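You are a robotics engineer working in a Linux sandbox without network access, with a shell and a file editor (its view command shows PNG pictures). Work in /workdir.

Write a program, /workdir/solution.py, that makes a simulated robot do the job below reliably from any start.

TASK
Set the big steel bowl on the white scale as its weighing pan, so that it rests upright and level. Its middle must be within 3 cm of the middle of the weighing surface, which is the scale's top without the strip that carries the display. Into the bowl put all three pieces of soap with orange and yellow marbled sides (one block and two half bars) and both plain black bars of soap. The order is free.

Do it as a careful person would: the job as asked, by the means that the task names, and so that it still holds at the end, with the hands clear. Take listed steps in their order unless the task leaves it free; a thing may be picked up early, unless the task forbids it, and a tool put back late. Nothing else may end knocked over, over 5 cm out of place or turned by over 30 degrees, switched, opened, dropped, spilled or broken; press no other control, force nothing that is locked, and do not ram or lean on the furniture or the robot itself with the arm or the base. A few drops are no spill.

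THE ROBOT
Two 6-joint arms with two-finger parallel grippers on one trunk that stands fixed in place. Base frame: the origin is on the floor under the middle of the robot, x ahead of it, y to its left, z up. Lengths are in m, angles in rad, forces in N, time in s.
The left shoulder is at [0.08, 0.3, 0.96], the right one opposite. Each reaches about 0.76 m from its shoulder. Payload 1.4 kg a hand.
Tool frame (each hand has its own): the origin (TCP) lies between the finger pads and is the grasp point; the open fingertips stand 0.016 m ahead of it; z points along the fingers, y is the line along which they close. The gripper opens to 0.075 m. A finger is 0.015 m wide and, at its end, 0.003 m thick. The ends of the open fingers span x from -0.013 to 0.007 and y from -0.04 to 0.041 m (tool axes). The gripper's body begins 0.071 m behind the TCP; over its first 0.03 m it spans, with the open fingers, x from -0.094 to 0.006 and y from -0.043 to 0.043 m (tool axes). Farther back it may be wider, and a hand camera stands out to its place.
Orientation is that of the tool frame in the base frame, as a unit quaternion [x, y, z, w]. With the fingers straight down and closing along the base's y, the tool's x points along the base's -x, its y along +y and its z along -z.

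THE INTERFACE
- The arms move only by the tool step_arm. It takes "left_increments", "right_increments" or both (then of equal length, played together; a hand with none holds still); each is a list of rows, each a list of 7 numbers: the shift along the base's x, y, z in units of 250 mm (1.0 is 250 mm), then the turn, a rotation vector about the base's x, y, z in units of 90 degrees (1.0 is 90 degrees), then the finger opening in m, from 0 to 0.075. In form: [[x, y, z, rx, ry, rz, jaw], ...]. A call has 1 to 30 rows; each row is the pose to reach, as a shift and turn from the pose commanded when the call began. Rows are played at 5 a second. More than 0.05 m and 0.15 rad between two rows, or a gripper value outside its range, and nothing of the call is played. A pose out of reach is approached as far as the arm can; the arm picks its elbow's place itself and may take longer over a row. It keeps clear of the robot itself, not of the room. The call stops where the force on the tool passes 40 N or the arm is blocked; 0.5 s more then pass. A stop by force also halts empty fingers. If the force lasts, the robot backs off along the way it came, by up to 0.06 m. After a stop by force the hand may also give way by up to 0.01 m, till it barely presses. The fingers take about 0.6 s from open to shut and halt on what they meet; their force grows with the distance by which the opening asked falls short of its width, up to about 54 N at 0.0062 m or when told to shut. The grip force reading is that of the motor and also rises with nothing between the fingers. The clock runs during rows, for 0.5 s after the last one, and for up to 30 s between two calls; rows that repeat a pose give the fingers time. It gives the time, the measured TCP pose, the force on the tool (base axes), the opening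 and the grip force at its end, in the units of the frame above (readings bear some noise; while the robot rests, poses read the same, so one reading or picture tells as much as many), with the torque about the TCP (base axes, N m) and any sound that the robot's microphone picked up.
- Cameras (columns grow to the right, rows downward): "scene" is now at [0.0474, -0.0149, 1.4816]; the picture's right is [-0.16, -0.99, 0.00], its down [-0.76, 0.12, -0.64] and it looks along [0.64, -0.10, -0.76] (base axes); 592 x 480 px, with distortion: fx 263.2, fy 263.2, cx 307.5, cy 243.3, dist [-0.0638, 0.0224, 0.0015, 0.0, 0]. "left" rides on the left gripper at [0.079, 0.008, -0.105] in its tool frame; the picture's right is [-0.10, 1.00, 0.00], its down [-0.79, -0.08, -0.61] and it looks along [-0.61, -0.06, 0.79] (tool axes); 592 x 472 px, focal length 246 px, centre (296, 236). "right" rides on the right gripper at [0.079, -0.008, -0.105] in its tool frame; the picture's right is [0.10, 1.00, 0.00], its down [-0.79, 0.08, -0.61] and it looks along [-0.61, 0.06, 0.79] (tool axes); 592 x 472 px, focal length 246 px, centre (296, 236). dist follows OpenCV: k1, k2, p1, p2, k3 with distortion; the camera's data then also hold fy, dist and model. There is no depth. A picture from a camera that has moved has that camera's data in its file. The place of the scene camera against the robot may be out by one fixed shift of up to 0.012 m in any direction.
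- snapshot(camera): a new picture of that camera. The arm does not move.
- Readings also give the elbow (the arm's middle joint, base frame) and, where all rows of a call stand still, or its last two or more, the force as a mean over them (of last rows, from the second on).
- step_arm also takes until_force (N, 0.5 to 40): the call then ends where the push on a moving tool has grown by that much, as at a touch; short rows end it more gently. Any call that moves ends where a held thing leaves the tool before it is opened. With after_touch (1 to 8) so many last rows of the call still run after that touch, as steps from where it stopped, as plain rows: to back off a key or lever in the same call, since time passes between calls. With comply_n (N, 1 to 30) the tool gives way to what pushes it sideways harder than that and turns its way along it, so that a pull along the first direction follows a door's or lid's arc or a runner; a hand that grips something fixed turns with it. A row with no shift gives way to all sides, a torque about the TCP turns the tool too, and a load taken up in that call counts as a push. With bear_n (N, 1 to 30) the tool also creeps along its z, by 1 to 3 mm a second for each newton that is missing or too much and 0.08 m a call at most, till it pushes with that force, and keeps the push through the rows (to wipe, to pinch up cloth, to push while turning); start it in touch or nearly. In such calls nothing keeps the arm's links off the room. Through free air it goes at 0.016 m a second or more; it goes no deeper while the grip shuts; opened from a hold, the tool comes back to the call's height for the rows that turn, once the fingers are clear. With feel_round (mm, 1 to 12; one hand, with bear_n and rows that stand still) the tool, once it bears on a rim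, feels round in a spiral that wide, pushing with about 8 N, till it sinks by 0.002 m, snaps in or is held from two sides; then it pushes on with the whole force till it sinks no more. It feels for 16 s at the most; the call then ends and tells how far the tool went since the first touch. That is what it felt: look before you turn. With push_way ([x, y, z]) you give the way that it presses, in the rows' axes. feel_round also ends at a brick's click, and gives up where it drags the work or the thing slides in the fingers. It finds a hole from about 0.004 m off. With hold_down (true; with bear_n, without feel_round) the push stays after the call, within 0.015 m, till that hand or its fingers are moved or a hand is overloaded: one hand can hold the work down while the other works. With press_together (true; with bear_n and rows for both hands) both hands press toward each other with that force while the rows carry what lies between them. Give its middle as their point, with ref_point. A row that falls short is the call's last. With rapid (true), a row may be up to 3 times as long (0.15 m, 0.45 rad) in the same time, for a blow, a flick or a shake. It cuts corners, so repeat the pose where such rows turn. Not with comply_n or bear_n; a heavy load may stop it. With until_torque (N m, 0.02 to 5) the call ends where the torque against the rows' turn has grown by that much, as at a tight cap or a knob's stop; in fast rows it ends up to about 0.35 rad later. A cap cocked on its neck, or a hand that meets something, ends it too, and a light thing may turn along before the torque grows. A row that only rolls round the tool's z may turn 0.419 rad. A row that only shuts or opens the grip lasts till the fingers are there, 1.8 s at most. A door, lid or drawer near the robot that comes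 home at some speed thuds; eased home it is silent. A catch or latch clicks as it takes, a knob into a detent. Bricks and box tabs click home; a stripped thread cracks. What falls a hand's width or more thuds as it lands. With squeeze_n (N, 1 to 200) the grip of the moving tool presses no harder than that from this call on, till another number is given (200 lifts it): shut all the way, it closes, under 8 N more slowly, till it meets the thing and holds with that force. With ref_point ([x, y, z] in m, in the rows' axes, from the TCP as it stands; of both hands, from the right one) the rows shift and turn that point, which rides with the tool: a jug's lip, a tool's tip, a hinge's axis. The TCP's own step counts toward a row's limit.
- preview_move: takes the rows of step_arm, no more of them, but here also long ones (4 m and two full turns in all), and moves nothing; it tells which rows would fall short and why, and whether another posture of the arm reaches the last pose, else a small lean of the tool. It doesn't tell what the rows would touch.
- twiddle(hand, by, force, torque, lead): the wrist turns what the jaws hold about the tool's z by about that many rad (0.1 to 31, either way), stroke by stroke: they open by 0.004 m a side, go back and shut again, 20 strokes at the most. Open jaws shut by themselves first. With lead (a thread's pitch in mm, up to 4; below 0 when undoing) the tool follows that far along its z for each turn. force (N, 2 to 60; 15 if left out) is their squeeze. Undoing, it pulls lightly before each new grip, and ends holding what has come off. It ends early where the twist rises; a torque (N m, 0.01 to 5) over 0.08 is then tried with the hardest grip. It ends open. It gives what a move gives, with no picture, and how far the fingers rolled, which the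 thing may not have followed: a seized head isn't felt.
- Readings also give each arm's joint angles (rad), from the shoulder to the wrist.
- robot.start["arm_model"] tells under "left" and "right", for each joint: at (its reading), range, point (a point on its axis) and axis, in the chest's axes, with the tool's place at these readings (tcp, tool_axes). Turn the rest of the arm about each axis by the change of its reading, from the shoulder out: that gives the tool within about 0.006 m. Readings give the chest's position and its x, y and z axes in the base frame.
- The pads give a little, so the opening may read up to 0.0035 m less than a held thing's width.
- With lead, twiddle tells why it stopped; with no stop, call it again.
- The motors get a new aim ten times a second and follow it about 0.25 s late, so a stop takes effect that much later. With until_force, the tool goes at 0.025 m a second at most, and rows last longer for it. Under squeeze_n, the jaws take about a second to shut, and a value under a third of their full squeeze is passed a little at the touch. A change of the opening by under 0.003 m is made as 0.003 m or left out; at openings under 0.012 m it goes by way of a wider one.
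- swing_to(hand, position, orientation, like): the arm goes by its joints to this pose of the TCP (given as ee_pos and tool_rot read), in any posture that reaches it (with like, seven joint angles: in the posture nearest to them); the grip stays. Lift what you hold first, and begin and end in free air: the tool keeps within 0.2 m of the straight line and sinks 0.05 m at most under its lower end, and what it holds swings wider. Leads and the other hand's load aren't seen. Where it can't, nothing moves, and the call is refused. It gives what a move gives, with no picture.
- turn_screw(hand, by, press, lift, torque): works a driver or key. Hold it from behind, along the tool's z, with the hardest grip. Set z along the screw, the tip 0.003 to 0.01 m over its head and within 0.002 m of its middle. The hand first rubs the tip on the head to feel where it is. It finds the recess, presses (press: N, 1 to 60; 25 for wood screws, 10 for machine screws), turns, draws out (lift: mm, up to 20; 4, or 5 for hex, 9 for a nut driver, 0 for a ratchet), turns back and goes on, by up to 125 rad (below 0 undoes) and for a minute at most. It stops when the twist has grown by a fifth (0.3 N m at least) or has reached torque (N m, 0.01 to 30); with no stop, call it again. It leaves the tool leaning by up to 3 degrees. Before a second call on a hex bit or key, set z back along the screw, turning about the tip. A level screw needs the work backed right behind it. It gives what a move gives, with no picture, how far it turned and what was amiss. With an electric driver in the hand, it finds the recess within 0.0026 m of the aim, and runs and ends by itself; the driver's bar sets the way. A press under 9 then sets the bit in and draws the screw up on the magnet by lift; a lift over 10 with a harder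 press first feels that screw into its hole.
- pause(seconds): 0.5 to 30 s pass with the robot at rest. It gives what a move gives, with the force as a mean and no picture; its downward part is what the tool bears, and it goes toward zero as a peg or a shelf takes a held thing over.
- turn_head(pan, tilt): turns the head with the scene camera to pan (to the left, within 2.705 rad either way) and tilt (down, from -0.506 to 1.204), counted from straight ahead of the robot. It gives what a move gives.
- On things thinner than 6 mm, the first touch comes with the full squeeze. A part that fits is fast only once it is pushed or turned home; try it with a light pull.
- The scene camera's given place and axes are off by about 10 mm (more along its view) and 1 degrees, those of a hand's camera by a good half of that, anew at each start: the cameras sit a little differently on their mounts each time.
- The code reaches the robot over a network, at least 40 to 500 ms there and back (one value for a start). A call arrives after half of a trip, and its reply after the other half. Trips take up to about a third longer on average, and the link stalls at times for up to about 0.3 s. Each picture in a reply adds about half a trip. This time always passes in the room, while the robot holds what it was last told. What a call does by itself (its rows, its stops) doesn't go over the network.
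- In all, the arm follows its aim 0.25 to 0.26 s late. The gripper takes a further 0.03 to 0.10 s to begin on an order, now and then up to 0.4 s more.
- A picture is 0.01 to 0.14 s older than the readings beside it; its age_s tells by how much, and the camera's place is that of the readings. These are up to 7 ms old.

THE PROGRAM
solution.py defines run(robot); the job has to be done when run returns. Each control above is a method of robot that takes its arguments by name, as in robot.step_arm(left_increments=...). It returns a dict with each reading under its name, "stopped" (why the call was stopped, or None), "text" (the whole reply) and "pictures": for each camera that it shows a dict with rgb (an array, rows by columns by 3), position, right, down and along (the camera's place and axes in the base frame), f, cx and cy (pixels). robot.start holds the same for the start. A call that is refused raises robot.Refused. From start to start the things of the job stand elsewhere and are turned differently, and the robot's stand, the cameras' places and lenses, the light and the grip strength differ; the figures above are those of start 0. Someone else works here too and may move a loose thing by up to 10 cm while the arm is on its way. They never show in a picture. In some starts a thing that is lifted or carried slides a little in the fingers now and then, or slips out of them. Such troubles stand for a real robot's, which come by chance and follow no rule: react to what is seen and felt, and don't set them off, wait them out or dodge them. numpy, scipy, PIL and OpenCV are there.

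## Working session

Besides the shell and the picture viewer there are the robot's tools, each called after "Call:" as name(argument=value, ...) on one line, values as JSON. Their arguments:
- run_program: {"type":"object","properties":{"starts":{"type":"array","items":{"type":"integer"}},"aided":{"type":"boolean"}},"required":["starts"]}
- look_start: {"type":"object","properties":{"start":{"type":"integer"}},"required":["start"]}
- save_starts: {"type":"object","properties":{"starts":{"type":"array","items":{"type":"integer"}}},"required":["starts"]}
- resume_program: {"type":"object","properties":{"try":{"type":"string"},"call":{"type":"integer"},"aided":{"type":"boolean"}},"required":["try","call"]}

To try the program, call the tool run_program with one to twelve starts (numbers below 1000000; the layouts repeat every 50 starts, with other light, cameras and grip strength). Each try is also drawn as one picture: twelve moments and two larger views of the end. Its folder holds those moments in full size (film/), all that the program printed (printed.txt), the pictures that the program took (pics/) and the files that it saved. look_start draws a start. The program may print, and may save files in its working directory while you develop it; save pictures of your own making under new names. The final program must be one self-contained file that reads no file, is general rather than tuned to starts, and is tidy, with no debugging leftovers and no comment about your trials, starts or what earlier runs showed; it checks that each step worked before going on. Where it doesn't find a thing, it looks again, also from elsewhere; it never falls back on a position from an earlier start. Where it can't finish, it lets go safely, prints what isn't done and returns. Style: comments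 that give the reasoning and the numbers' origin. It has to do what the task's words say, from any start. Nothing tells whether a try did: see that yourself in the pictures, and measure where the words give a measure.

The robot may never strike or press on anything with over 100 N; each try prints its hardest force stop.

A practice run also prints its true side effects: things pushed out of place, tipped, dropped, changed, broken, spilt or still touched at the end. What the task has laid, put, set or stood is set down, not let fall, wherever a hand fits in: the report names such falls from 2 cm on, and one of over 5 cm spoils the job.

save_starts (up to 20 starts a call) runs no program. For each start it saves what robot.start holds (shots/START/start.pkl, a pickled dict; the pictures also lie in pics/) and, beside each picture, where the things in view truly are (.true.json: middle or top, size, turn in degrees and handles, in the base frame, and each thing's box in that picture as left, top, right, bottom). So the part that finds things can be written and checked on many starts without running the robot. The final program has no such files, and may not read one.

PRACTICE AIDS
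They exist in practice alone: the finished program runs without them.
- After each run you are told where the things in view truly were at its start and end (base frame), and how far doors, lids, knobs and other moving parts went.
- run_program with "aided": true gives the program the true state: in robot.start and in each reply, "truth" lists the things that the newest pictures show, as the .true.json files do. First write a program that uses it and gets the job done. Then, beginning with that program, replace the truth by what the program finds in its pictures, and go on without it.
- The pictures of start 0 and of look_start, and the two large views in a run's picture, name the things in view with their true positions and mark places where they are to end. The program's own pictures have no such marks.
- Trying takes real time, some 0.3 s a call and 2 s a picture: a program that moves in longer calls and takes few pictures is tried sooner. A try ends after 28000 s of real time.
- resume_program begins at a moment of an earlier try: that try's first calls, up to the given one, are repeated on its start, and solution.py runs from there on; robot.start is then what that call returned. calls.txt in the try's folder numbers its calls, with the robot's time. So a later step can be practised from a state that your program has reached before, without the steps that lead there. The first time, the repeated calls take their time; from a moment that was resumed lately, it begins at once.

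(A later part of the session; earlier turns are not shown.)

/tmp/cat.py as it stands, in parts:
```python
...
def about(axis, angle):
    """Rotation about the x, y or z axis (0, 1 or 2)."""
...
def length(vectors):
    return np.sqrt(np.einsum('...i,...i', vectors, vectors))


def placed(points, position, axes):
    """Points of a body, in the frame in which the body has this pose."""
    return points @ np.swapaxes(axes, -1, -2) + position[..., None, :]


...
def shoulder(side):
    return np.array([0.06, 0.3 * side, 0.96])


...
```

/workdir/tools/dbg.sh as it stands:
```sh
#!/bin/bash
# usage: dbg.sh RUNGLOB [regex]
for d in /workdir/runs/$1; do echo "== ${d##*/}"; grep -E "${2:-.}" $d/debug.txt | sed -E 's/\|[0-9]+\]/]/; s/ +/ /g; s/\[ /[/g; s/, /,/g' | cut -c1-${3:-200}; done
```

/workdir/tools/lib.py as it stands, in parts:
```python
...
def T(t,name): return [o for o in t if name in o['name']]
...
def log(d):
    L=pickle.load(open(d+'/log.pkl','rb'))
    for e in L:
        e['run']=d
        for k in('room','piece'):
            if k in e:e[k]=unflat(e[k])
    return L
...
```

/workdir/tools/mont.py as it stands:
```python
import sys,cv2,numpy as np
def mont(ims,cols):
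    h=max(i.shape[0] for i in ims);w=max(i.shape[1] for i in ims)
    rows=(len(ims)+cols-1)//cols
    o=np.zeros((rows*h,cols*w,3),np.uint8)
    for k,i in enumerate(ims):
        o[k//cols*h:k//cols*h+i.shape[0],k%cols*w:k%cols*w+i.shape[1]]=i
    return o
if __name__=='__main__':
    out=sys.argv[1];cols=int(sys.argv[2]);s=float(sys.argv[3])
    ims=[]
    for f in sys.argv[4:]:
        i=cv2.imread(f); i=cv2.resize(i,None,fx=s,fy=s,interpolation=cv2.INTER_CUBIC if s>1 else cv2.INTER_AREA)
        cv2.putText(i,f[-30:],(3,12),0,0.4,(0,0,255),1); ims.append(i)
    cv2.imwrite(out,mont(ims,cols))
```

Call:
run_program(starts=[12,13,14,16,18,19,21,22,23,24], aided=true)

```text
start 12: the program ran to its end; ended at 504 s after 283 calls; force stops 0; side effects: none; picture: runs/020_start12/film.png
truly, at the start (base frame, m): steel mixing bowl middle [0.591, -0.272, 0.922], turned 88.0 degrees; kitchen scale pan top [0.562, -0.03, 0.878], turned 90.0 degrees; marbled soap half bar middle [0.496, 0.26, 0.916], turned -90.0 degrees; marbled soap half bar middle [0.495, 0.259, 0.879], turned -90.0 degrees; marbled soap bar middle [0.482, 0.402, 0.904], turned 48.0 degrees; tar soap bar middle [0.54, 0.117, 0.9], turned -90.0 degrees; tar soap bar middle [0.536, 0.111, 0.873], turned -90.0 degrees; plain soap bar middle [0.577, 0.291, 0.873], turned -90.0 degrees; plain soap bar middle [0.577, 0.29, 0.9], turned -90.0 degrees; plain soap bar middle [0.579, 0.273, 0.929], turned -90.0 degrees; rose soap bar middle [0.602, 0.415, 0.893], turned -90.0 degrees; rose soap bar middle [0.622, 0.414, 0.892], turned -90.0 degrees; sage soap bar middle [0.645, 0.31, 0.893], turned -90.0 degrees; charcoal soap bar middle [0.629, 0.199, 0.893], turned -90.0 degrees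; rose soap bar middle [0.645, 0.414, 0.892], turned -90.0 degrees; sage soap bar middle [0.669, 0.309, 0.893], turned -90.0 degrees
truly, at the end (base frame, m): steel mixing bowl middle [0.564, -0.024, 0.94], turned 89.0 degrees; marbled soap half bar middle [0.547, -0.03, 0.935], turned 166.0 degrees; marbled soap half bar middle [0.576, -0.006, 0.903], turned 168.0 degrees; marbled soap bar middle [0.557, -0.032, 0.898], turned 59.0 degrees; tar soap bar middle [0.556, -0.032, 0.966], turned -32.0 degrees; tar soap bar middle [0.584, 0.017, 0.932], turned -30.0 degrees; clay soap bar middle [0.558, 0.414, 0.893], turned -90.0 degrees; clay soap bar middle [0.58, 0.414, 0.893], turned -90.0 degrees; rose soap bar middle [0.602, 0.415, 0.893], turned -90.0 degrees; plain soap bar middle [0.579, 0.273, 0.929], turned -90.0 degrees; plain soap bar middle [0.577, 0.29, 0.9], turned -90.0 degrees; rose soap bar middle [0.622, 0.414, 0.892], turned -90.0 degrees; plain soap bar middle [0.577, 0.291, 0.873], turned -90.0 degrees; rose soap bar middle [0.645, 0.414, 0.892], turned -90.0 degrees
truly, parts that move: press lever turns from 0 (shut) to 90 (open) degrees: -0 at the start, -0 to -0 on the way, -0 at the end; press ram slides from 0 (shut) to 38 (open) mm: -0 at the start, -0 to -0 on the way, -0 at the end; kitchen scale tare button slides from 0 (shut) to 2 (open) mm: -0 at the start, -0 to -0 on the way, -0 at the end
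The bowl stands on the scale with all five pieces of soap in it.

start 13: the program ran to its end; ended at 509 s after 312 calls; force stops 0; side effects: none; picture: runs/020_start13/film.png
truly, at the start (base frame, m): steel mixing bowl middle [0.562, -0.322, 0.922], turned -175.0 degrees; kitchen scale pan top [0.562, -0.08, 0.878], turned 90.0 degrees; marbled soap half bar middle [0.496, 0.21, 0.916], turned -90.0 degrees; marbled soap half bar middle [0.495, 0.209, 0.879], turned -90.0 degrees; marbled soap bar middle [0.476, 0.309, 0.904], turned 133.0 degrees; tar soap bar middle [0.54, 0.067, 0.9], turned -90.0 degrees; tar soap bar middle [0.536, 0.061, 0.873], turned -90.0 degrees; clay soap bar middle [0.558, 0.364, 0.893], turned -90.0 degrees; plain soap bar middle [0.577, 0.241, 0.873], turned -90.0 degrees; plain soap bar middle [0.577, 0.24, 0.9], turned -90.0 degrees; clay soap bar middle [0.58, 0.364, 0.893], turned -90.0 degrees; plain soap bar middle [0.579, 0.223, 0.929], turned -90.0 degrees; rose soap bar middle [0.602, 0.365, 0.893], turned -90.0 degrees; rose soap bar middle [0.622, 0.364, 0.892], turned -90.0 degrees; sage soap bar middle [0.645, 0.26, 0.893], turned -90.0 degrees; rose soap bar middle [0.645, 0.364, 0.892], turned -90.0 degrees
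truly, at the end (base frame, m): steel mixing bowl middle [0.569, -0.073, 0.94], turned -173.0 degrees; marbled soap half bar middle [0.559, -0.073, 0.941], turned 173.0 degrees; marbled soap half bar middle [0.576, -0.055, 0.901], turned -176.0 degrees; marbled soap bar middle [0.561, -0.082, 0.904], turned -106.0 degrees; tar soap bar middle [0.59, -0.036, 0.928], turned -22.0 degrees; tar soap bar middle [0.548, -0.109, 0.925], turned -15.0 degrees; clay soap bar middle [0.558, 0.364, 0.893], turned -90.0 degrees; clay soap bar middle [0.58, 0.364, 0.893], turned -90.0 degrees; rose soap bar middle [0.602, 0.365, 0.893], turned -90.0 degrees; rose soap bar middle [0.622, 0.364, 0.892], turned -90.0 degrees; plain soap bar middle [0.579, 0.223, 0.929], turned -90.0 degrees; plain soap bar middle [0.577, 0.24, 0.9], turned -90.0 degrees
truly, parts that move: press lever turns from 0 (shut) to 90 (open) degrees: -0 at the start, -0 to -0 on the way, -0 at the end; press ram slides from 0 (shut) to 38 (open) mm: -0 at the start, -0 to -0 on the way, -0 at the end; kitchen scale tare button slides from 0 (shut) to 2 (open) mm: -0 at the start, -0 to -0 on the way, -0 at the end
The bowl stands on the scale with all five pieces of soap in it.

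start 14: the program ran to its end; ended at 448 s after 279 calls; force stops 0; side effects: none; picture: runs/020_start14/film.png
truly, at the start (base frame, m): steel mixing bowl middle [0.523, -0.376, 0.922], turned -9.0 degrees; kitchen scale pan top [0.512, -0.03, 0.878], turned 90.0 degrees; marbled soap half bar middle [0.446, 0.26, 0.916], turned -90.0 degrees; marbled soap half bar middle [0.445, 0.259, 0.879], turned -90.0 degrees; marbled soap bar middle [0.438, 0.412, 0.904], turned -83.0 degrees; tar soap bar middle [0.49, 0.117, 0.9], turned -90.0 degrees; tar soap bar middle [0.486, 0.111, 0.873], turned -90.0 degrees; plain soap bar middle [0.527, 0.291, 0.873], turned -90.0 degrees; plain soap bar middle [0.527, 0.29, 0.9], turned -90.0 degrees; plain soap bar middle [0.529, 0.273, 0.929], turned -90.0 degrees; clay soap bar middle [0.508, 0.414, 0.893], turned -90.0 degrees; clay soap bar middle [0.53, 0.414, 0.893], turned -90.0 degrees; rose soap bar middle [0.552, 0.415, 0.893], turned -90.0 degrees; sage soap bar middle [0.595, 0.31, 0.893], turned -90.0 degrees; rose soap bar middle [0.572, 0.414, 0.892], turned -90.0 degrees; charcoal soap bar middle [0.579, 0.199, 0.893], turned -90.0 degrees
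truly, at the end (base frame, m): steel mixing bowl middle [0.513, -0.021, 0.94], turned -12.0 degrees; marbled soap half bar middle [0.489, -0.042, 0.906], turned 158.0 degrees; marbled soap half bar middle [0.503, -0.025, 0.936], turned 159.0 degrees; marbled soap bar middle [0.516, -0.016, 0.898], turned 55.0 degrees; tar soap bar middle [0.546, 0.003, 0.928], turned -49.0 degrees; tar soap bar middle [0.493, -0.07, 0.937], turned -32.0 degrees; clay soap bar middle [0.508, 0.414, 0.893], turned -90.0 degrees; clay soap bar middle [0.53, 0.414, 0.893], turned -90.0 degrees; rose soap bar middle [0.552, 0.415, 0.893], turned -90.0 degrees; rose soap bar middle [0.572, 0.414, 0.892], turned -90.0 degrees; plain soap bar middle [0.529, 0.273, 0.929], turned -90.0 degrees; plain soap bar middle [0.527, 0.29, 0.9], turned -90.0 degrees; rose soap bar middle [0.595, 0.414, 0.892], turned -90.0 degrees; plain soap bar middle [0.527, 0.291, 0.873], turned -90.0 degrees; rose soap bar middle [0.621, 0.415, 0.893], turned -90.0 degrees; sage soap bar middle [0.595, 0.31, 0.893], turned -90.0 degrees
truly, parts that move: kitchen scale tare button slides from 0 (shut) to 2 (open) mm: -0 at the start, -0 to -0 on the way, -0 at the end; press ram slides from 0 (shut) to 38 (open) mm: -0 at the start, -0 to -0 on the way, -0 at the end; press lever turns from 0 (shut) to 90 (open) degrees: -0 at the start, -0 to -0 on the way, -0 at the end
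Looking again, because the load slipped out of the fingers.
The bowl stands on the scale with all five pieces of soap in it.

start 16: the program ran to its end; ended at 590 s after 386 calls; force stops 0; side effects: tar soap bar was let fall 4 cm into its place; picture: runs/020_start16/film.png
truly, at the start (base frame, m): steel mixing bowl middle [0.514, -0.351, 0.922], turned 110.0 degrees; kitchen scale pan top [0.512, -0.08, 0.878], turned 90.0 degrees; marbled soap half bar middle [0.446, 0.21, 0.916], turned -90.0 degrees; marbled soap half bar middle [0.445, 0.209, 0.879], turned -90.0 degrees; marbled soap bar middle [0.425, 0.301, 0.904], turned 103.0 degrees; tar soap bar middle [0.49, 0.067, 0.9], turned -90.0 degrees; tar soap bar middle [0.486, 0.061, 0.873], turned -90.0 degrees; clay soap bar middle [0.508, 0.364, 0.893], turned -90.0 degrees; plain soap bar middle [0.527, 0.241, 0.873], turned -90.0 degrees; plain soap bar middle [0.527, 0.24, 0.9], turned -90.0 degrees; clay soap bar middle [0.53, 0.364, 0.893], turned -90.0 degrees; plain soap bar middle [0.529, 0.223, 0.929], turned -90.0 degrees; rose soap bar middle [0.552, 0.365, 0.893], turned -90.0 degrees; rose soap bar middle [0.572, 0.364, 0.892], turned -90.0 degrees; sage soap bar middle [0.595, 0.26, 0.893], turned -90.0 degrees; rose soap bar middle [0.595, 0.364, 0.892], turned -90.0 degrees
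truly, at the end (base frame, m): steel mixing bowl middle [0.511, -0.079, 0.94], turned 129.0 degrees; kitchen scale pan top [0.512, -0.08, 0.878], turned 90.0 degrees; marbled soap half bar middle [0.514, -0.051, 0.899], turned -175.0 degrees; marbled soap half bar middle [0.521, -0.067, 0.936], turned 166.0 degrees; marbled soap bar middle [0.51, -0.093, 0.901], turned -94.0 degrees; tar soap bar middle [0.487, -0.116, 0.931], turned -21.0 degrees; tar soap bar middle [0.537, -0.015, 0.933], turned -12.0 degrees; clay soap bar middle [0.508, 0.364, 0.893], turned -90.0 degrees; clay soap bar middle [0.53, 0.364, 0.893], turned -90.0 degrees; rose soap bar middle [0.552, 0.365, 0.893], turned -90.0 degrees; rose soap bar middle [0.572, 0.364, 0.892], turned -90.0 degrees; rose soap bar middle [0.595, 0.364, 0.892], turned -90.0 degrees; plain soap bar middle [0.531, 0.224, 0.929], turned -91.0 degrees; plain soap bar middle [0.529, 0.241, 0.9], turned -91.0 degrees; plain soap bar middle [0.528, 0.242, 0.873], turned -90.0 degrees; rose soap bar middle [0.621, 0.365, 0.893], turned -90.0 degrees
truly, parts that move: press lever turns from 0 (shut) to 90 (open) degrees: -0 at the start, -0 to -0 on the way, -0 at the end; press ram slides from 0 (shut) to 38 (open) mm: -0 at the start, -0 to -0 on the way, -0 at the end; kitchen scale tare button slides from 0 (shut) to 2 (open) mm: -0 at the start, -0 to -0 on the way, -0 at the end
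Looking again, because the bowl is not where it was seen.
The bowl stands on the scale with all five pieces of soap in it.

start 18: the program ran to its end; ended at 420 s after 275 calls; force stops 0; side effects: tar soap bar was let fall 3 cm into its place; picture: runs/020_start18/film.png
truly, at the start (base frame, m): steel mixing bowl middle [0.568, -0.379, 0.922], turned -88.0 degrees; kitchen scale pan top [0.562, -0.08, 0.878], turned 90.0 degrees; marbled soap half bar middle [0.496, 0.21, 0.916], turned -90.0 degrees; marbled soap half bar middle [0.495, 0.209, 0.879], turned -90.0 degrees; marbled soap bar middle [0.492, 0.369, 0.904], turned 178.0 degrees; tar soap bar middle [0.54, 0.067, 0.9], turned -90.0 degrees; tar soap bar middle [0.536, 0.061, 0.873], turned -90.0 degrees; clay soap bar middle [0.558, 0.364, 0.893], turned -90.0 degrees; plain soap bar middle [0.577, 0.241, 0.873], turned -90.0 degrees; plain soap bar middle [0.577, 0.24, 0.9], turned -90.0 degrees; clay soap bar middle [0.58, 0.364, 0.893], turned -90.0 degrees; plain soap bar middle [0.579, 0.223, 0.929], turned -90.0 degrees; rose soap bar middle [0.602, 0.365, 0.893], turned -90.0 degrees; rose soap bar middle [0.622, 0.364, 0.892], turned -90.0 degrees; sage soap bar middle [0.645, 0.26, 0.893], turned -90.0 degrees; rose soap bar middle [0.645, 0.364, 0.892], turned -90.0 degrees
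truly, at the end (base frame, m): steel mixing bowl middle [0.564, -0.069, 0.94], turned -88.0 degrees; marbled soap half bar middle [0.534, -0.102, 0.907], turned 159.0 degrees; marbled soap half bar middle [0.576, -0.047, 0.904], turned 169.0 degrees; marbled soap bar middle [0.559, -0.069, 0.902], turned 59.0 degrees; tar soap bar middle [0.56, -0.081, 0.936], turned -38.0 degrees; tar soap bar middle [0.585, -0.029, 0.931], turned -30.0 degrees; clay soap bar middle [0.558, 0.364, 0.893], turned -90.0 degrees; clay soap bar middle [0.58, 0.364, 0.893], turned -90.0 degrees; rose soap bar middle [0.602, 0.365, 0.893], turned -90.0 degrees; rose soap bar middle [0.622, 0.364, 0.892], turned -90.0 degrees; plain soap bar middle [0.579, 0.223, 0.929], turned -90.0 degrees; plain soap bar middle [0.577, 0.24, 0.9], turned -90.0 degrees; rose soap bar middle [0.645, 0.364, 0.892], turned -90.0 degrees
truly, parts that move: press lever turns from 0 (shut) to 90 (open) degrees: -0 at the start, -0 to -0 on the way, -0 at the end; press ram slides from 0 (shut) to 38 (open) mm: -0 at the start, -0 to -0 on the way, -0 at the end; kitchen scale tare button slides from 0 (shut) to 2 (open) mm: -0 at the start, -0 to -0 on the way, -0 at the end
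The bowl stands on the scale with all five pieces of soap in it.

start 19: the program ran to its end; ended at 424 s after 271 calls; force stops 0; side effects: none; picture: runs/020_start19/film.png
truly, at the start (base frame, m): steel mixing bowl middle [0.59, -0.26, 0.922], turned -90.0 degrees; kitchen scale pan top [0.562, -0.03, 0.878], turned 90.0 degrees; marbled soap half bar middle [0.496, 0.26, 0.916], turned -90.0 degrees; marbled soap half bar middle [0.495, 0.259, 0.879], turned -90.0 degrees; marbled soap bar middle [0.486, 0.41, 0.904], turned 66.0 degrees; tar soap bar middle [0.54, 0.117, 0.9], turned -90.0 degrees; tar soap bar middle [0.536, 0.111, 0.873], turned -90.0 degrees; plain soap bar middle [0.577, 0.291, 0.873], turned -90.0 degrees; plain soap bar middle [0.577, 0.29, 0.9], turned -90.0 degrees; plain soap bar middle [0.579, 0.273, 0.929], turned -90.0 degrees; clay soap bar middle [0.558, 0.414, 0.893], turned -90.0 degrees; clay soap bar middle [0.58, 0.414, 0.893], turned -90.0 degrees; rose soap bar middle [0.602, 0.415, 0.893], turned -90.0 degrees; sage soap bar middle [0.645, 0.31, 0.893], turned -90.0 degrees; rose soap bar middle [0.622, 0.414, 0.892], turned -90.0 degrees; charcoal soap bar middle [0.629, 0.199, 0.893], turned -90.0 degrees
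truly, at the end (base frame, m): steel mixing bowl middle [0.56, -0.024, 0.94], turned -91.0 degrees; marbled soap half bar middle [0.555, -0.018, 0.935], turned -176.0 degrees; marbled soap half bar middle [0.569, 0.019, 0.907], turned -176.0 degrees; marbled soap bar middle [0.557, -0.022, 0.901], turned -100.0 degrees; tar soap bar middle [0.54, -0.054, 0.923], turned -16.0 degrees; tar soap bar middle [0.53, -0.073, 0.941], turned -18.0 degrees; clay soap bar middle [0.558, 0.414, 0.893], turned -90.0 degrees; clay soap bar middle [0.58, 0.414, 0.893], turned -90.0 degrees; rose soap bar middle [0.602, 0.415, 0.893], turned -90.0 degrees; rose soap bar middle [0.622, 0.414, 0.892], turned -90.0 degrees; plain soap bar middle [0.579, 0.273, 0.929], turned -90.0 degrees; plain soap bar middle [0.577, 0.29, 0.9], turned -90.0 degrees; plain soap bar middle [0.577, 0.291, 0.873], turned -90.0 degrees; rose soap bar middle [0.645, 0.414, 0.892], turned -90.0 degrees
truly, parts that move: press lever turns from 0 (shut) to 90 (open) degrees: -0 at the start, -0 to -0 on the way, -0 at the end; press ram slides from 0 (shut) to 38 (open) mm: -0 at the start, -0 to -0 on the way, -0 at the end; kitchen scale tare button slides from 0 (shut) to 2 (open) mm: -0 at the start, -0 to -0 on the way, -0 at the end
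Looking again, because the bowl is not where it was seen.
The bowl stands on the scale with all five pieces of soap in it.

start 21: the program ran to its end; ended at 470 s after 293 calls; force stops 0; side effects: none; picture: runs/020_start21/film.png
truly, at the start (base frame, m): steel mixing bowl middle [0.586, -0.374, 0.922], turned 0.0 degrees; kitchen scale pan top [0.562, -0.13, 0.878], turned 90.0 degrees; marbled soap half bar middle [0.496, 0.16, 0.916], turned -90.0 degrees; marbled soap half bar middle [0.495, 0.159, 0.879], turned -90.0 degrees; marbled soap bar middle [0.495, 0.282, 0.904], turned -42.0 degrees; tar soap bar middle [0.54, 0.017, 0.9], turned -90.0 degrees; tar soap bar middle [0.536, 0.011, 0.873], turned -90.0 degrees; clay soap bar middle [0.558, 0.314, 0.893], turned -90.0 degrees; clay soap bar middle [0.58, 0.314, 0.893], turned -90.0 degrees; plain soap bar middle [0.577, 0.191, 0.873], turned -90.0 degrees; plain soap bar middle [0.577, 0.19, 0.9], turned -90.0 degrees; rose soap bar middle [0.602, 0.315, 0.893], turned -90.0 degrees; plain soap bar middle [0.579, 0.173, 0.929], turned -90.0 degrees; rose soap bar middle [0.622, 0.314, 0.892], turned -90.0 degrees; kitchen scale middle [0.58, -0.13, 0.869], turned 90.0 degrees; rose soap bar middle [0.645, 0.314, 0.892], turned -90.0 degrees
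truly, at the end (base frame, m): steel mixing bowl middle [0.554, -0.128, 0.94], turned 5.0 degrees; marbled soap half bar middle [0.544, -0.125, 0.941], turned 159.0 degrees; marbled soap bar middle [0.552, -0.119, 0.902], turned 51.0 degrees; tar soap bar middle [0.517, -0.162, 0.935], turned -43.0 degrees; tar soap bar middle [0.567, -0.09, 0.923], turned -35.0 degrees; clay soap bar middle [0.558, 0.314, 0.893], turned -90.0 degrees; clay soap bar middle [0.58, 0.314, 0.893], turned -90.0 degrees
truly, parts that move: press lever turns from 0 (shut) to 90 (open) degrees: -0 at the start, -0 to -0 on the way, -0 at the end; press ram slides from 0 (shut) to 38 (open) mm: -0 at the start, -0 to -0 on the way, -0 at the end; kitchen scale tare button slides from 0 (shut) to 2 (open) mm: -0 at the start, -0 to -0 on the way, -0 at the end
The bowl stands on the scale with all five pieces of soap in it.

start 22: the program ran to its end; ended at 460 s after 291 calls; force stops 0; side effects: none; picture: runs/020_start22/film.png
truly, at the start (base frame, m): steel mixing bowl middle [0.593, -0.378, 0.922], turned -1.0 degrees; kitchen scale pan top [0.562, -0.08, 0.878], turned 90.0 degrees; marbled soap half bar middle [0.496, 0.21, 0.916], turned -90.0 degrees; marbled soap half bar middle [0.495, 0.209, 0.879], turned -90.0 degrees; marbled soap bar middle [0.475, 0.362, 0.904], turned -113.0 degrees; tar soap bar middle [0.54, 0.067, 0.9], turned -90.0 degrees; tar soap bar middle [0.536, 0.061, 0.873], turned -90.0 degrees; clay soap bar middle [0.558, 0.364, 0.893], turned -90.0 degrees; plain soap bar middle [0.577, 0.241, 0.873], turned -90.0 degrees; plain soap bar middle [0.577, 0.24, 0.9], turned -90.0 degrees; clay soap bar middle [0.58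, 0.364, 0.893], turned -90.0 degrees; plain soap bar middle [0.579, 0.223, 0.929], turned -90.0 degrees; rose soap bar middle [0.602, 0.365, 0.893], turned -90.0 degrees; rose soap bar middle [0.622, 0.364, 0.892], turned -90.0 degrees; sage soap bar middle [0.645, 0.26, 0.893], turned -90.0 degrees; rose soap bar middle [0.645, 0.364, 0.892], turned -90.0 degrees
truly, at the end (base frame, m): steel mixing bowl middle [0.563, -0.077, 0.94], turned 29.0 degrees; marbled soap half bar middle [0.558, -0.071, 0.935], turned 152.0 degrees; marbled soap half bar middle [0.583, -0.05, 0.911], turned 153.0 degrees; marbled soap bar middle [0.56, -0.077, 0.901], turned -138.0 degrees; tar soap bar middle [0.54, -0.106, 0.925], turned -46.0 degrees; tar soap bar middle [0.594, -0.037, 0.942], turned -37.0 degrees; clay soap bar middle [0.558, 0.364, 0.893], turned -90.0 degrees; clay soap bar middle [0.58, 0.364, 0.893], turned -90.0 degrees; rose soap bar middle [0.602, 0.365, 0.893], turned -90.0 degrees; rose soap bar middle [0.622, 0.364, 0.892], turned -90.0 degrees
truly, parts that move: press lever turns from 0 (shut) to 90 (open) degrees: -0 at the start, -0 to -0 on the way, -0 at the end; press ram slides from 0 (shut) to 38 (open) mm: -0 at the start, -0 to -0 on the way, -0 at the end; kitchen scale tare button slides from 0 (shut) to 2 (open) mm: -0 at the start, -0 to -0 on the way, -0 at the end
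Looking again, because the bowl is not where it was seen.
The bowl stands on the scale with all five pieces of soap in it.

start 23: the program ran to its end; ended at 447 s after 289 calls; force stops 0; side effects: none; picture: runs/020_start23/film.png
truly, at the start (base frame, m): steel mixing bowl middle [0.578, -0.325, 0.922], turned 2.0 degrees; kitchen scale pan top [0.562, -0.08, 0.878], turned 90.0 degrees; marbled soap half bar middle [0.496, 0.21, 0.916], turned -90.0 degrees; marbled soap half bar middle [0.495, 0.209, 0.879], turned -90.0 degrees; marbled soap bar middle [0.489, 0.374, 0.904], turned -83.0 degrees; tar soap bar middle [0.54, 0.067, 0.9], turned -90.0 degrees; tar soap bar middle [0.536, 0.061, 0.873], turned -90.0 degrees; clay soap bar middle [0.558, 0.364, 0.893], turned -90.0 degrees; plain soap bar middle [0.577, 0.241, 0.873], turned -90.0 degrees; plain soap bar middle [0.577, 0.24, 0.9], turned -90.0 degrees; clay soap bar middle [0.58, 0.364, 0.893], turned -90.0 degrees; plain soap bar middle [0.579, 0.223, 0.929], turned -90.0 degrees; rose soap bar middle [0.602, 0.365, 0.893], turned -90.0 degrees; rose soap bar middle [0.622, 0.364, 0.892], turned -90.0 degrees; sage soap bar middle [0.645, 0.26, 0.893], turned -90.0 degrees; rose soap bar middle [0.645, 0.364, 0.892], turned -90.0 degrees
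truly, at the end (base frame, m): steel mixing bowl middle [0.558, -0.08, 0.94], turned 4.0 degrees; marbled soap half bar middle [0.546, -0.084, 0.935], turned 165.0 degrees; marbled soap half bar middle [0.578, -0.053, 0.911], turned 165.0 degrees; marbled soap bar middle [0.556, -0.078, 0.898], turned 55.0 degrees; tar soap bar middle [0.538, -0.113, 0.923], turned -34.0 degrees; tar soap bar middle [0.605, -0.049, 0.941], turned -48.0 degrees; clay soap bar middle [0.558, 0.364, 0.893], turned -90.0 degrees; clay soap bar middle [0.58, 0.364, 0.893], turned -90.0 degrees; rose soap bar middle [0.602, 0.365, 0.893], turned -90.0 degrees; rose soap bar middle [0.622, 0.364, 0.892], turned -90.0 degrees
truly, parts that move: press lever turns from 0 (shut) to 90 (open) degrees: -0 at the start, -0 to -0 on the way, -0 at the end; press ram slides from 0 (shut) to 38 (open) mm: -0 at the start, -0 to -0 on the way, -0 at the end; kitchen scale tare button slides from 0 (shut) to 2 (open) mm: -0 at the start, -0 to -0 on the way, -0 at the end
The bowl stands on the scale with all five pieces of soap in it.

start 24: the program ran to its end; ended at 444 s after 295 calls; force stops 0; side effects: none; picture: runs/020_start24/film.png
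truly, at the start (base frame, m): steel mixing bowl middle [0.619, -0.312, 0.922], turned -2.0 degrees; kitchen scale pan top [0.612, -0.08, 0.878], turned 90.0 degrees; marbled soap half bar middle [0.546, 0.21, 0.916], turned -90.0 degrees; marbled soap half bar middle [0.545, 0.209, 0.879], turned -90.0 degrees; marbled soap bar middle [0.547, 0.368, 0.904], turned 101.0 degrees; tar soap bar middle [0.59, 0.067, 0.9], turned -90.0 degrees; tar soap bar middle [0.586, 0.061, 0.873], turned -90.0 degrees; clay soap bar middle [0.608, 0.364, 0.893], turned -90.0 degrees; plain soap bar middle [0.627, 0.241, 0.873], turned -90.0 degrees; plain soap bar middle [0.627, 0.24, 0.9], turned -90.0 degrees; clay soap bar middle [0.63, 0.364, 0.893], turned -90.0 degrees; plain soap bar middle [0.629, 0.223, 0.929], turned -90.0 degrees; rose soap bar middle [0.652, 0.365, 0.893], turned -90.0 degrees; rose soap bar middle [0.672, 0.364, 0.892], turned -90.0 degrees; sage soap bar middle [0.695, 0.26, 0.893], turned -90.0 degrees; rose soap bar middle [0.695, 0.364, 0.892], turned -90.0 degrees
truly, at the end (base frame, m): steel mixing bowl middle [0.595, -0.077, 0.94], turned 2.0 degrees; marbled soap half bar middle [0.589, -0.067, 0.935], turned 163.0 degrees; marbled soap half bar middle [0.577, -0.105, 0.91], turned 161.0 degrees; marbled soap bar middle [0.593, -0.072, 0.901], turned -128.0 degrees; tar soap bar middle [0.589, -0.067, 0.966], turned -16.0 degrees; tar soap bar middle [0.591, -0.05, 0.993], turned -44.0 degrees; clay soap bar middle [0.608, 0.364, 0.893], turned -90.0 degrees
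truly, parts that move: press lever turns from 0 (shut) to 90 (open) degrees: -0 at the start, -0 to -0 on the way, -0 at the end; press ram slides from 0 (shut) to 38 (open) mm: -0 at the start, -0 to -0 on the way, -0 at the end; kitchen scale tare button slides from 0 (shut) to 2 (open) mm: -0 at the start, -0 to -0 on the way, -0 at the end
The bowl stands on the scale with all five pieces of soap in it.
```

```bash
cd /workdir && cat > /tmp/a4.py <<'E'
exec(open('/workdir/tools/lib.py').read())
def f(v):return '%4d%4d%4d'%tuple(np.round(1000*np.array(v)))
for d in sorted(glob.glob('/workdir/runs/'+sys.argv[1]))[:int(sys.argv[2])]:
    L=log(d);print(d[-9:]);n=0;rel=None;old=[]
    for e in L:
        if e['what']=='peek' and e['label']=='release' and len(e['load'])<300:rel=e
        if e['what']=='survey' and 'label' not in e and len(e['room'].pile)>n:
            r=e['room'];n=len(r.pile);b=np.array(T(e['truth'],'bowl')[0]['centre'])-[0,0,.062]
            be=np.arctan2(*(r.bowl.foot-shoulder(1))[1::-1]);R=about(2,be);p=r.pile[-1]
            tr=[o for o in e['truth'] if ('marbled' in o['name'] or 'tar ' in o['name']) and length((np.array(o['centre'])-b)[:2])<.11]
            mid=placed(rel['load'],*rel['pose']).mean(0)-r.bowl.foot
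            print(' ',p.kind[-8:],'rel',f(mid@R),'guess',f((p.centre-r.bowl.foot)@R),'%3d'%((np.degrees(p.yaw-be)+90)%180-90),'|',' | '.join(o['name'][0]+o['name'][-6]+f((np.array(o['centre'])-b)@R)+' %d/%d'%((o['yaw']-np.degrees(be)+90)%180-90,o['tilt']) for o in tr))
E
python /tmp/a4.py '020_*' 10
```

```text
0_start12
  ed block rel  -15  10  44 guess  -24   7  28  12 | ma  -3  -1  20 -84/90
  half bar rel  -12  -4  57 guess  -12  -4  57   4 | ml -12  -5  57 22/1 | ma  -3  -1  20 -84/90
  half bar rel    1  40  54 guess    1  40  27  -1 | ml -12  -7  57 21/1 | ml   1  30  30 23/4 | ma  -3  -3  20 -85/90
  lack bar rel   -4  -6  89 guess   -4  -6  89  -7 | ml -12  -7  57 21/1 | ml   1  30  30 23/4 | ma  -3  -2  20 -86/90 | ta  -5  -4  88 2/0
  lack bar rel   -4  30 117 guess   -4  30  67  -3 | ml -11 -14  57 18/1 | ml   1  22  25 20/2 | ma  -2 -10  20 -88/90 | ta  -3 -11  88 0/0 | ta  -5  45  54 2/81
0_start13
  ed block rel   -3   0  51 guess  -10  -3  28  19 | ma  -2  -7  26 -69/90
  half bar rel   -8  -3  62 guess   -8  -3  62  12 | ml -10  -2  63 26/10 | ma  -2  -7  26 -69/90
  half bar rel   -8  44  52 guess   -8  44  27  -3 | ml  -9  -7  63 30/10 | ml  -6  18  23 42/0 | ma  -1 -12  26 -67/90
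  lack bar rel  -12   8  98 guess  -12   8  98 -11 | ml  -8  -8  63 30/10 | ml  -6  18  23 42/0 | ma  -1 -12  26 -67/90 | ta  -7  41  50 15/46
  lack bar rel    3 -33  98 guess    3 -33  22   0 | ml  -8  -6  63 30/10 | ml  -6  19  23 41/0 | ma  -1 -12  26 -68/90 | ta  -6  42  50 15/46 | ta   5 -41  47 22/91
0_start14
  ed block rel  -21   0  39 guess  -23  -1  28   3 | ma  -1   0  20 -83/90
  half bar rel  -11 -40  40 guess  -12 -40  27   0 | ml  -8 -33  29 15/9 | ma  -1   4  20 -86/90
  half bar rel   -7  -1  60 guess   -7  -1  60  -5 | ml  -8 -31  29 19/9 | ml  -7   1  58 14/0 | ma  -1   4  20 -85/90
  lack bar rel   18  41  64 guess   18  41  22  -2 | ml  -7 -32  28 13/7 | ml  -5 -11  59 14/7 | ma   0   5  20 -89/90 | ta  13  39  50 -13/15
  lack bar rel   17 -39  91 guess   17 -39  64  -4 | ml  -7 -31  28 13/7 | ml  -6  -9  58 14/2 | ma   0   6  20 -89/90 | ta  13  39  50 -13/15 | ta  12 -51  59 3/57
0_start16
  ed block rel   -5 -23  38 guess   -7 -24  28  13 | ma   2 -12  23 -73/90
  half bar rel  -13  13  64 guess  -13  13  27   5 | ml -10  27  23 26/64 | ma   2 -12  23 -73/90
  half bar rel   -1  17  60 guess   -1  17  60   3 | ml -16  23  21 44/70 | ml  -1  17  58 22/2 | ma   8 -11  23 -53/90
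  lack bar rel   -6 -47  92 guess   -5 -47  67  14 | ml -16  23  21 44/70 | ml  -1  17  58 22/2 | ma   8 -11  23 -53/90 | ta   5 -44  53 18/34
  lack bar rel   -5  31  91 guess   -5  31  91   6 | ml -16  23  21 44/70 | ml   0  16  58 25/1 | ma   8 -11  23 -54/90 | ta   5 -44  53 18/34 | ta -21  66  55 27/133
0_start18
  ed block rel  -11   0  47 guess  -16  -1  28   8 | ma  -4  -3  24 -84/90
  half bar rel  -14  -7  64 guess  -13  -7  64   7 | ml -14 -13  63 22/9 | ma  -4  -3  24 -84/90
  half bar rel   -8  42  50 guess   -8  42  27  -5 | ml -14 -14  63 22/9 | ml  -3  24  26 24/10 | ma  -4  -3  24 -84/90
  lack bar rel   -9 -19  99 guess   -9 -19  99 -10 | ml -14 -14  63 22/9 | ml  -3  24  26 24/10 | ma  -4  -3  24 -84/90 | ta  -5 -19  94 0/9
  lack bar rel    9  54  93 guess    9  54  64  14 | ml  -5 -44  29 15/57 | ml  -3  25  26 25/10 | ma  -4  -3  24 -84/90 | ta   4 -12  58 -1/9 | ta  -7  45  53 6/70
0_start19
  ed block rel   -7   3  43 guess  -13  -1  28  30 | ma  -4   1  23 -64/90
  half bar rel   -5 -16  57 guess   -5 -16  57   0 | ml  -6 -16  57 17/1 | ma  -4   1  23 -64/90
  half bar rel    2  35  59 guess    2  35  59   3 | ml  -5 -17  57 17/1 | ml -18  40  28 40/49 | ma  -4   0  23 -63/90
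  lack bar rel    2 -43  92 guess    2 -43  22 -16 | ml  -7   2  57 39/1 | ml -17  40  29 39/49 | ma  -4   0  23 -63/90 | ta  -1 -37  45 18/62
  lack bar rel   -2 -37 101 guess   -2 -37  54   5 | ml  -7   2  57 37/1 | ml -16  41  29 37/49 | ma  -4   0  23 -66/90 | ta   0 -36  45 17/60 | ta   2 -57  63 15/60
0_start21
  ed block rel    0  -3  49 guess   -5  -3  28   4 | ma  -8  -3  24 -87/90
  half bar rel   -7   4  69 guess   -7   4  69   4 | ml -11  -4  64 19/9 | ma  -8  -3  24 -87/90
  half bar rel    1 -46  60 guess    2 -46  27  17 | ml -11  -1  64 19/9 | ml  -1 -30  29 21/10 | ma  -8   1  24 -87/90
  lack bar rel    1 -24 100 guess    1 -24  67 -22 | ml -10   3  64 19/9 | ma  -7   5  24 -87/90 | ta  -5 -50  57 -1/45
  lack bar rel  -17   6 100 guess  -17   6 100  -9 | ml -10  -4  63 20/9 | ma  -7   5  24 -87/90 | ta  -5 -50  57 -1/46 | ta -15  37  45 6/90
0_start22
  ed block rel   -5   1  46 guess  -13   3  28 -11 | ma  -4   3  23 77/90
  half bar rel   -9  -3  58 guess   -9  -3  58   3 | ml  -6  -7  57 21/1 | ma  -4   3  23 77/90
  half bar rel   -1  41  51 guess   -1  41  27  -7 | ml  -6 -13  57 22/1 | ml   0  34  33 9/15 | ma  -3  -2  23 79/90
  lack bar rel    6 -39  90 guess    6 -39  22 -13 | ml  -8   2  57 8/1 | ml  -1  34  33 9/14 | ma  -2  -2  23 79/90 | ta  -1 -37  47 -9/76
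  lack bar rel    5  39  88 guess    5  39  64   7 | ml  -8   2  57 8/1 | ml   0  34  33 9/13 | ma  -2  -2  23 78/90 | ta  -1 -37  47 -9/76 | ta   1  51  64 0/49
0_start23
  ed block rel  -10  -3  42 guess  -18  -3  28   2 | ma  -3   3  20 -88/90
  half bar rel   -9 -11  55 guess   -9 -11  55   0 | ml  -7 -10  57 18/1 | ma  -3   3  20 -88/90
  half bar rel   -6  34  59 guess   -6  34  27  -8 | ml  -7 -13  57 18/1 | ml   0  34  32 21/2 | ma  -3   0  20 -88/90
  lack bar rel    4 -32  91 guess    4 -32  91  -9 | ml  -7 -10  57 21/1 | ml   0  34  33 21/2 | ma  -3   0  20 -88/90 | ta   4 -38  45 2/99
  lack bar rel   17  50  72 guess   17  50  64 -18 | ml  -7 -10  57 21/1 | ml   0  34  33 21/2 | ma  -3   0  20 -88/90 | ta   4 -38  45 2/99 | ta  19  53  63 -11/31
0_start24
  ed block rel  -12   4  47 guess  -15   5  28  -5 | ma  -5   2  23 86/90
  half bar rel  -11   2  58 guess  -11   2  58   1 | ml -11   3  57 17/1 | ma  -5   2  23 86/90
  half bar rel   -1 -40  63 guess   -1 -40  27  14 | ml -11   5  57 17/1 | ml   2 -41  38 26/16 | ma  -4   2  23 86/90
  lack bar rel   -9   8  90 guess   -9   8  90  13 | ml -11   5  57 18/1 | ml   1 -40  37 26/16 | ma  -4   2  23 87/90 | ta -10   4  88 18/0
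  lack bar rel  -13  15 119 guess  -13  15 119 -18 | ml -11   5  57 17/1 | ml   1 -33  32 15/15 | ma  -4   3  23 86/90 | ta -11   5  88 18/0 | ta -19  20 115 -9/0
```

```bash
cd /workdir && tools/dbg.sh '020_start14' 'held thing|SETBACK|truth|lift|GRIP|took' 200 | sed -E 's/steb\[[^]]*\]\([^)]*\) kit ?\[[^]]*\]\(90,None\)//' | grep -B4 -A4 "held thing"; for s in 16 19 22; do tools/dbg.sh "020_start$s" '^\S+ +(bowl|SETBACK|SURVEY|station)|truth' 120 | grep -B3 -A2 SETBACK | cut -c1-110; done; tools/dbg.sh '020_*' 'lift' | awk '/==/{printf "\n%s ",$2;next}{printf "%s ",$NF}'
```

```text
[170] GRIP black bar rel [0 25 9] p[477 144 910] head -78 tilt 44 bank -0 w 58 back [-0.079 0.361 0.929] cost 0.128
[188] took 60
[189] peek took ('tar',[493,122,900],-80.0,0)
[189] lift [-5 22 62] from edge 88
[190] !! stopped in row 7 (left hand): the held thing left the tool; the commanded pose is now the measured one ['stopped in row 7 (left hand): the held thing left the tool; the commanded pose is now 
[190] SETBACK the load slipped out of the fingers ['transfer','pick','move','_dropplay','play'] [[471,164,960],[251,-500,1104]]
[194] truth steb[513,-24,940](-9,0) marh[488,-44,907](163,9) marh[508,-19,936](158,0) marb[515,-20,898](58,90) tarr[483,137,900](-80,0) tarr[486,111,873](-90,0)
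[194] GRIP black bar rel [-5 24 13] p[468 164 913] head -78 tilt 40 bank -0 w 58 back [-0.06 0.278 0.959] cost 0.116
[204] took 59
[146] bowl 0.48[4 4 1]-1 err [-10 2 6] [-2.9 -1.7 0.5]
[173] SURVEY pile 2 bowl [11 8 0] lack[-24,148,874]94/27 lack[-24,148,900]94/27 half[-69,290,878]72/37
[191] bowl 0.13[5 -2 7]-1 err [-8 3 7] [-3.2 -1.7 0.3]
[191] SETBACK the bowl is not where it was seen ['transfer','lay','sight_bowl','accept'] [[446,-18,1041],[251,
[200] SURVEY pile 2 bowl [15 -107 -6] lack[-23,144,874]93/27 lack[-23,144,900]93/27 half[-48,277,878]65/37
[200] truth steb[524,-199,933](127,16) kit [512,-80,878](90,None) marh[526,-161,902](-173,51) marh[466,196,879
[4] SURVEY pan [548 -35 878] yaw 0.3 front -114 pile 0 bowl [31 -235 -18] lack[-21,143,874]92/27 lack[-21,143,
[4] truth steb[590,-260,922](-90,0) kit [562,-30,878](90,None) marh[496,260,916](-90,0) marh[495,259,879](-90,
[9] bowl 0.30[41 50 4]0 err [-2 2 -7] [0.5 2. 0.5]
[9] SETBACK the bowl is not where it was seen ['set_bowl','sight_bowl','accept'] [[250,499,1098],[555,-401,102
[13] SURVEY pile 0 bowl [80 -192 -18] lack[-21,143,874]92/27 lack[-21,143,900]92/27 half[-66,292,879]73/37 hal
[13] truth steb[639,-219,922](-90,0) kit [562,-30,878](90,None) marh[496,260,916](-90,0) marh[495,259,879](-90
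[4] SURVEY pan [556 -70 878] yaw -0.1 front -112 pile 0 bowl [33 -298 -18] half[-66,289,879]72/37 half[-66,289
[4] truth steb[593,-378,922](-1,0) kit [562,-80,878](90,None) marh[496,210,916](-90,0) marh[495,209,879](-90,0
[9] bowl 0.28[74 -20 5]-1 err [-5 5 -13] [3. 3.2 0.1]
[9] SETBACK the bowl is not where it was seen ['set_bowl','sight_bowl','accept'] [[249,497,1097],[554,-494,102
[13] SURVEY pile 0 bowl [120 -306 -18] half[-66,289,879]72/37 half[-66,289,916]72/37 lack[-21,143,874]93/27 la
[13] truth steb[680,-386,922](-1,0) kit [562,-80,878](90,None) marh[496,210,916](-90,0) marh[495,209,879](-90,

020_start12 55 47 58 87 87 
020_start13 57 53 58 88 90 
020_start14 53 56 57 88 84 87 
020_start16 46 58 57 48 86 89 
020_start18 57 45 51 85 87 
020_start19 36 47 56 88 90 
020_start21 39 46 37 87 87 
020_start22 28 58 58 88 88 
020_start23 55 54 59 93 91 
020_start24 53 48 44 91 88 
```

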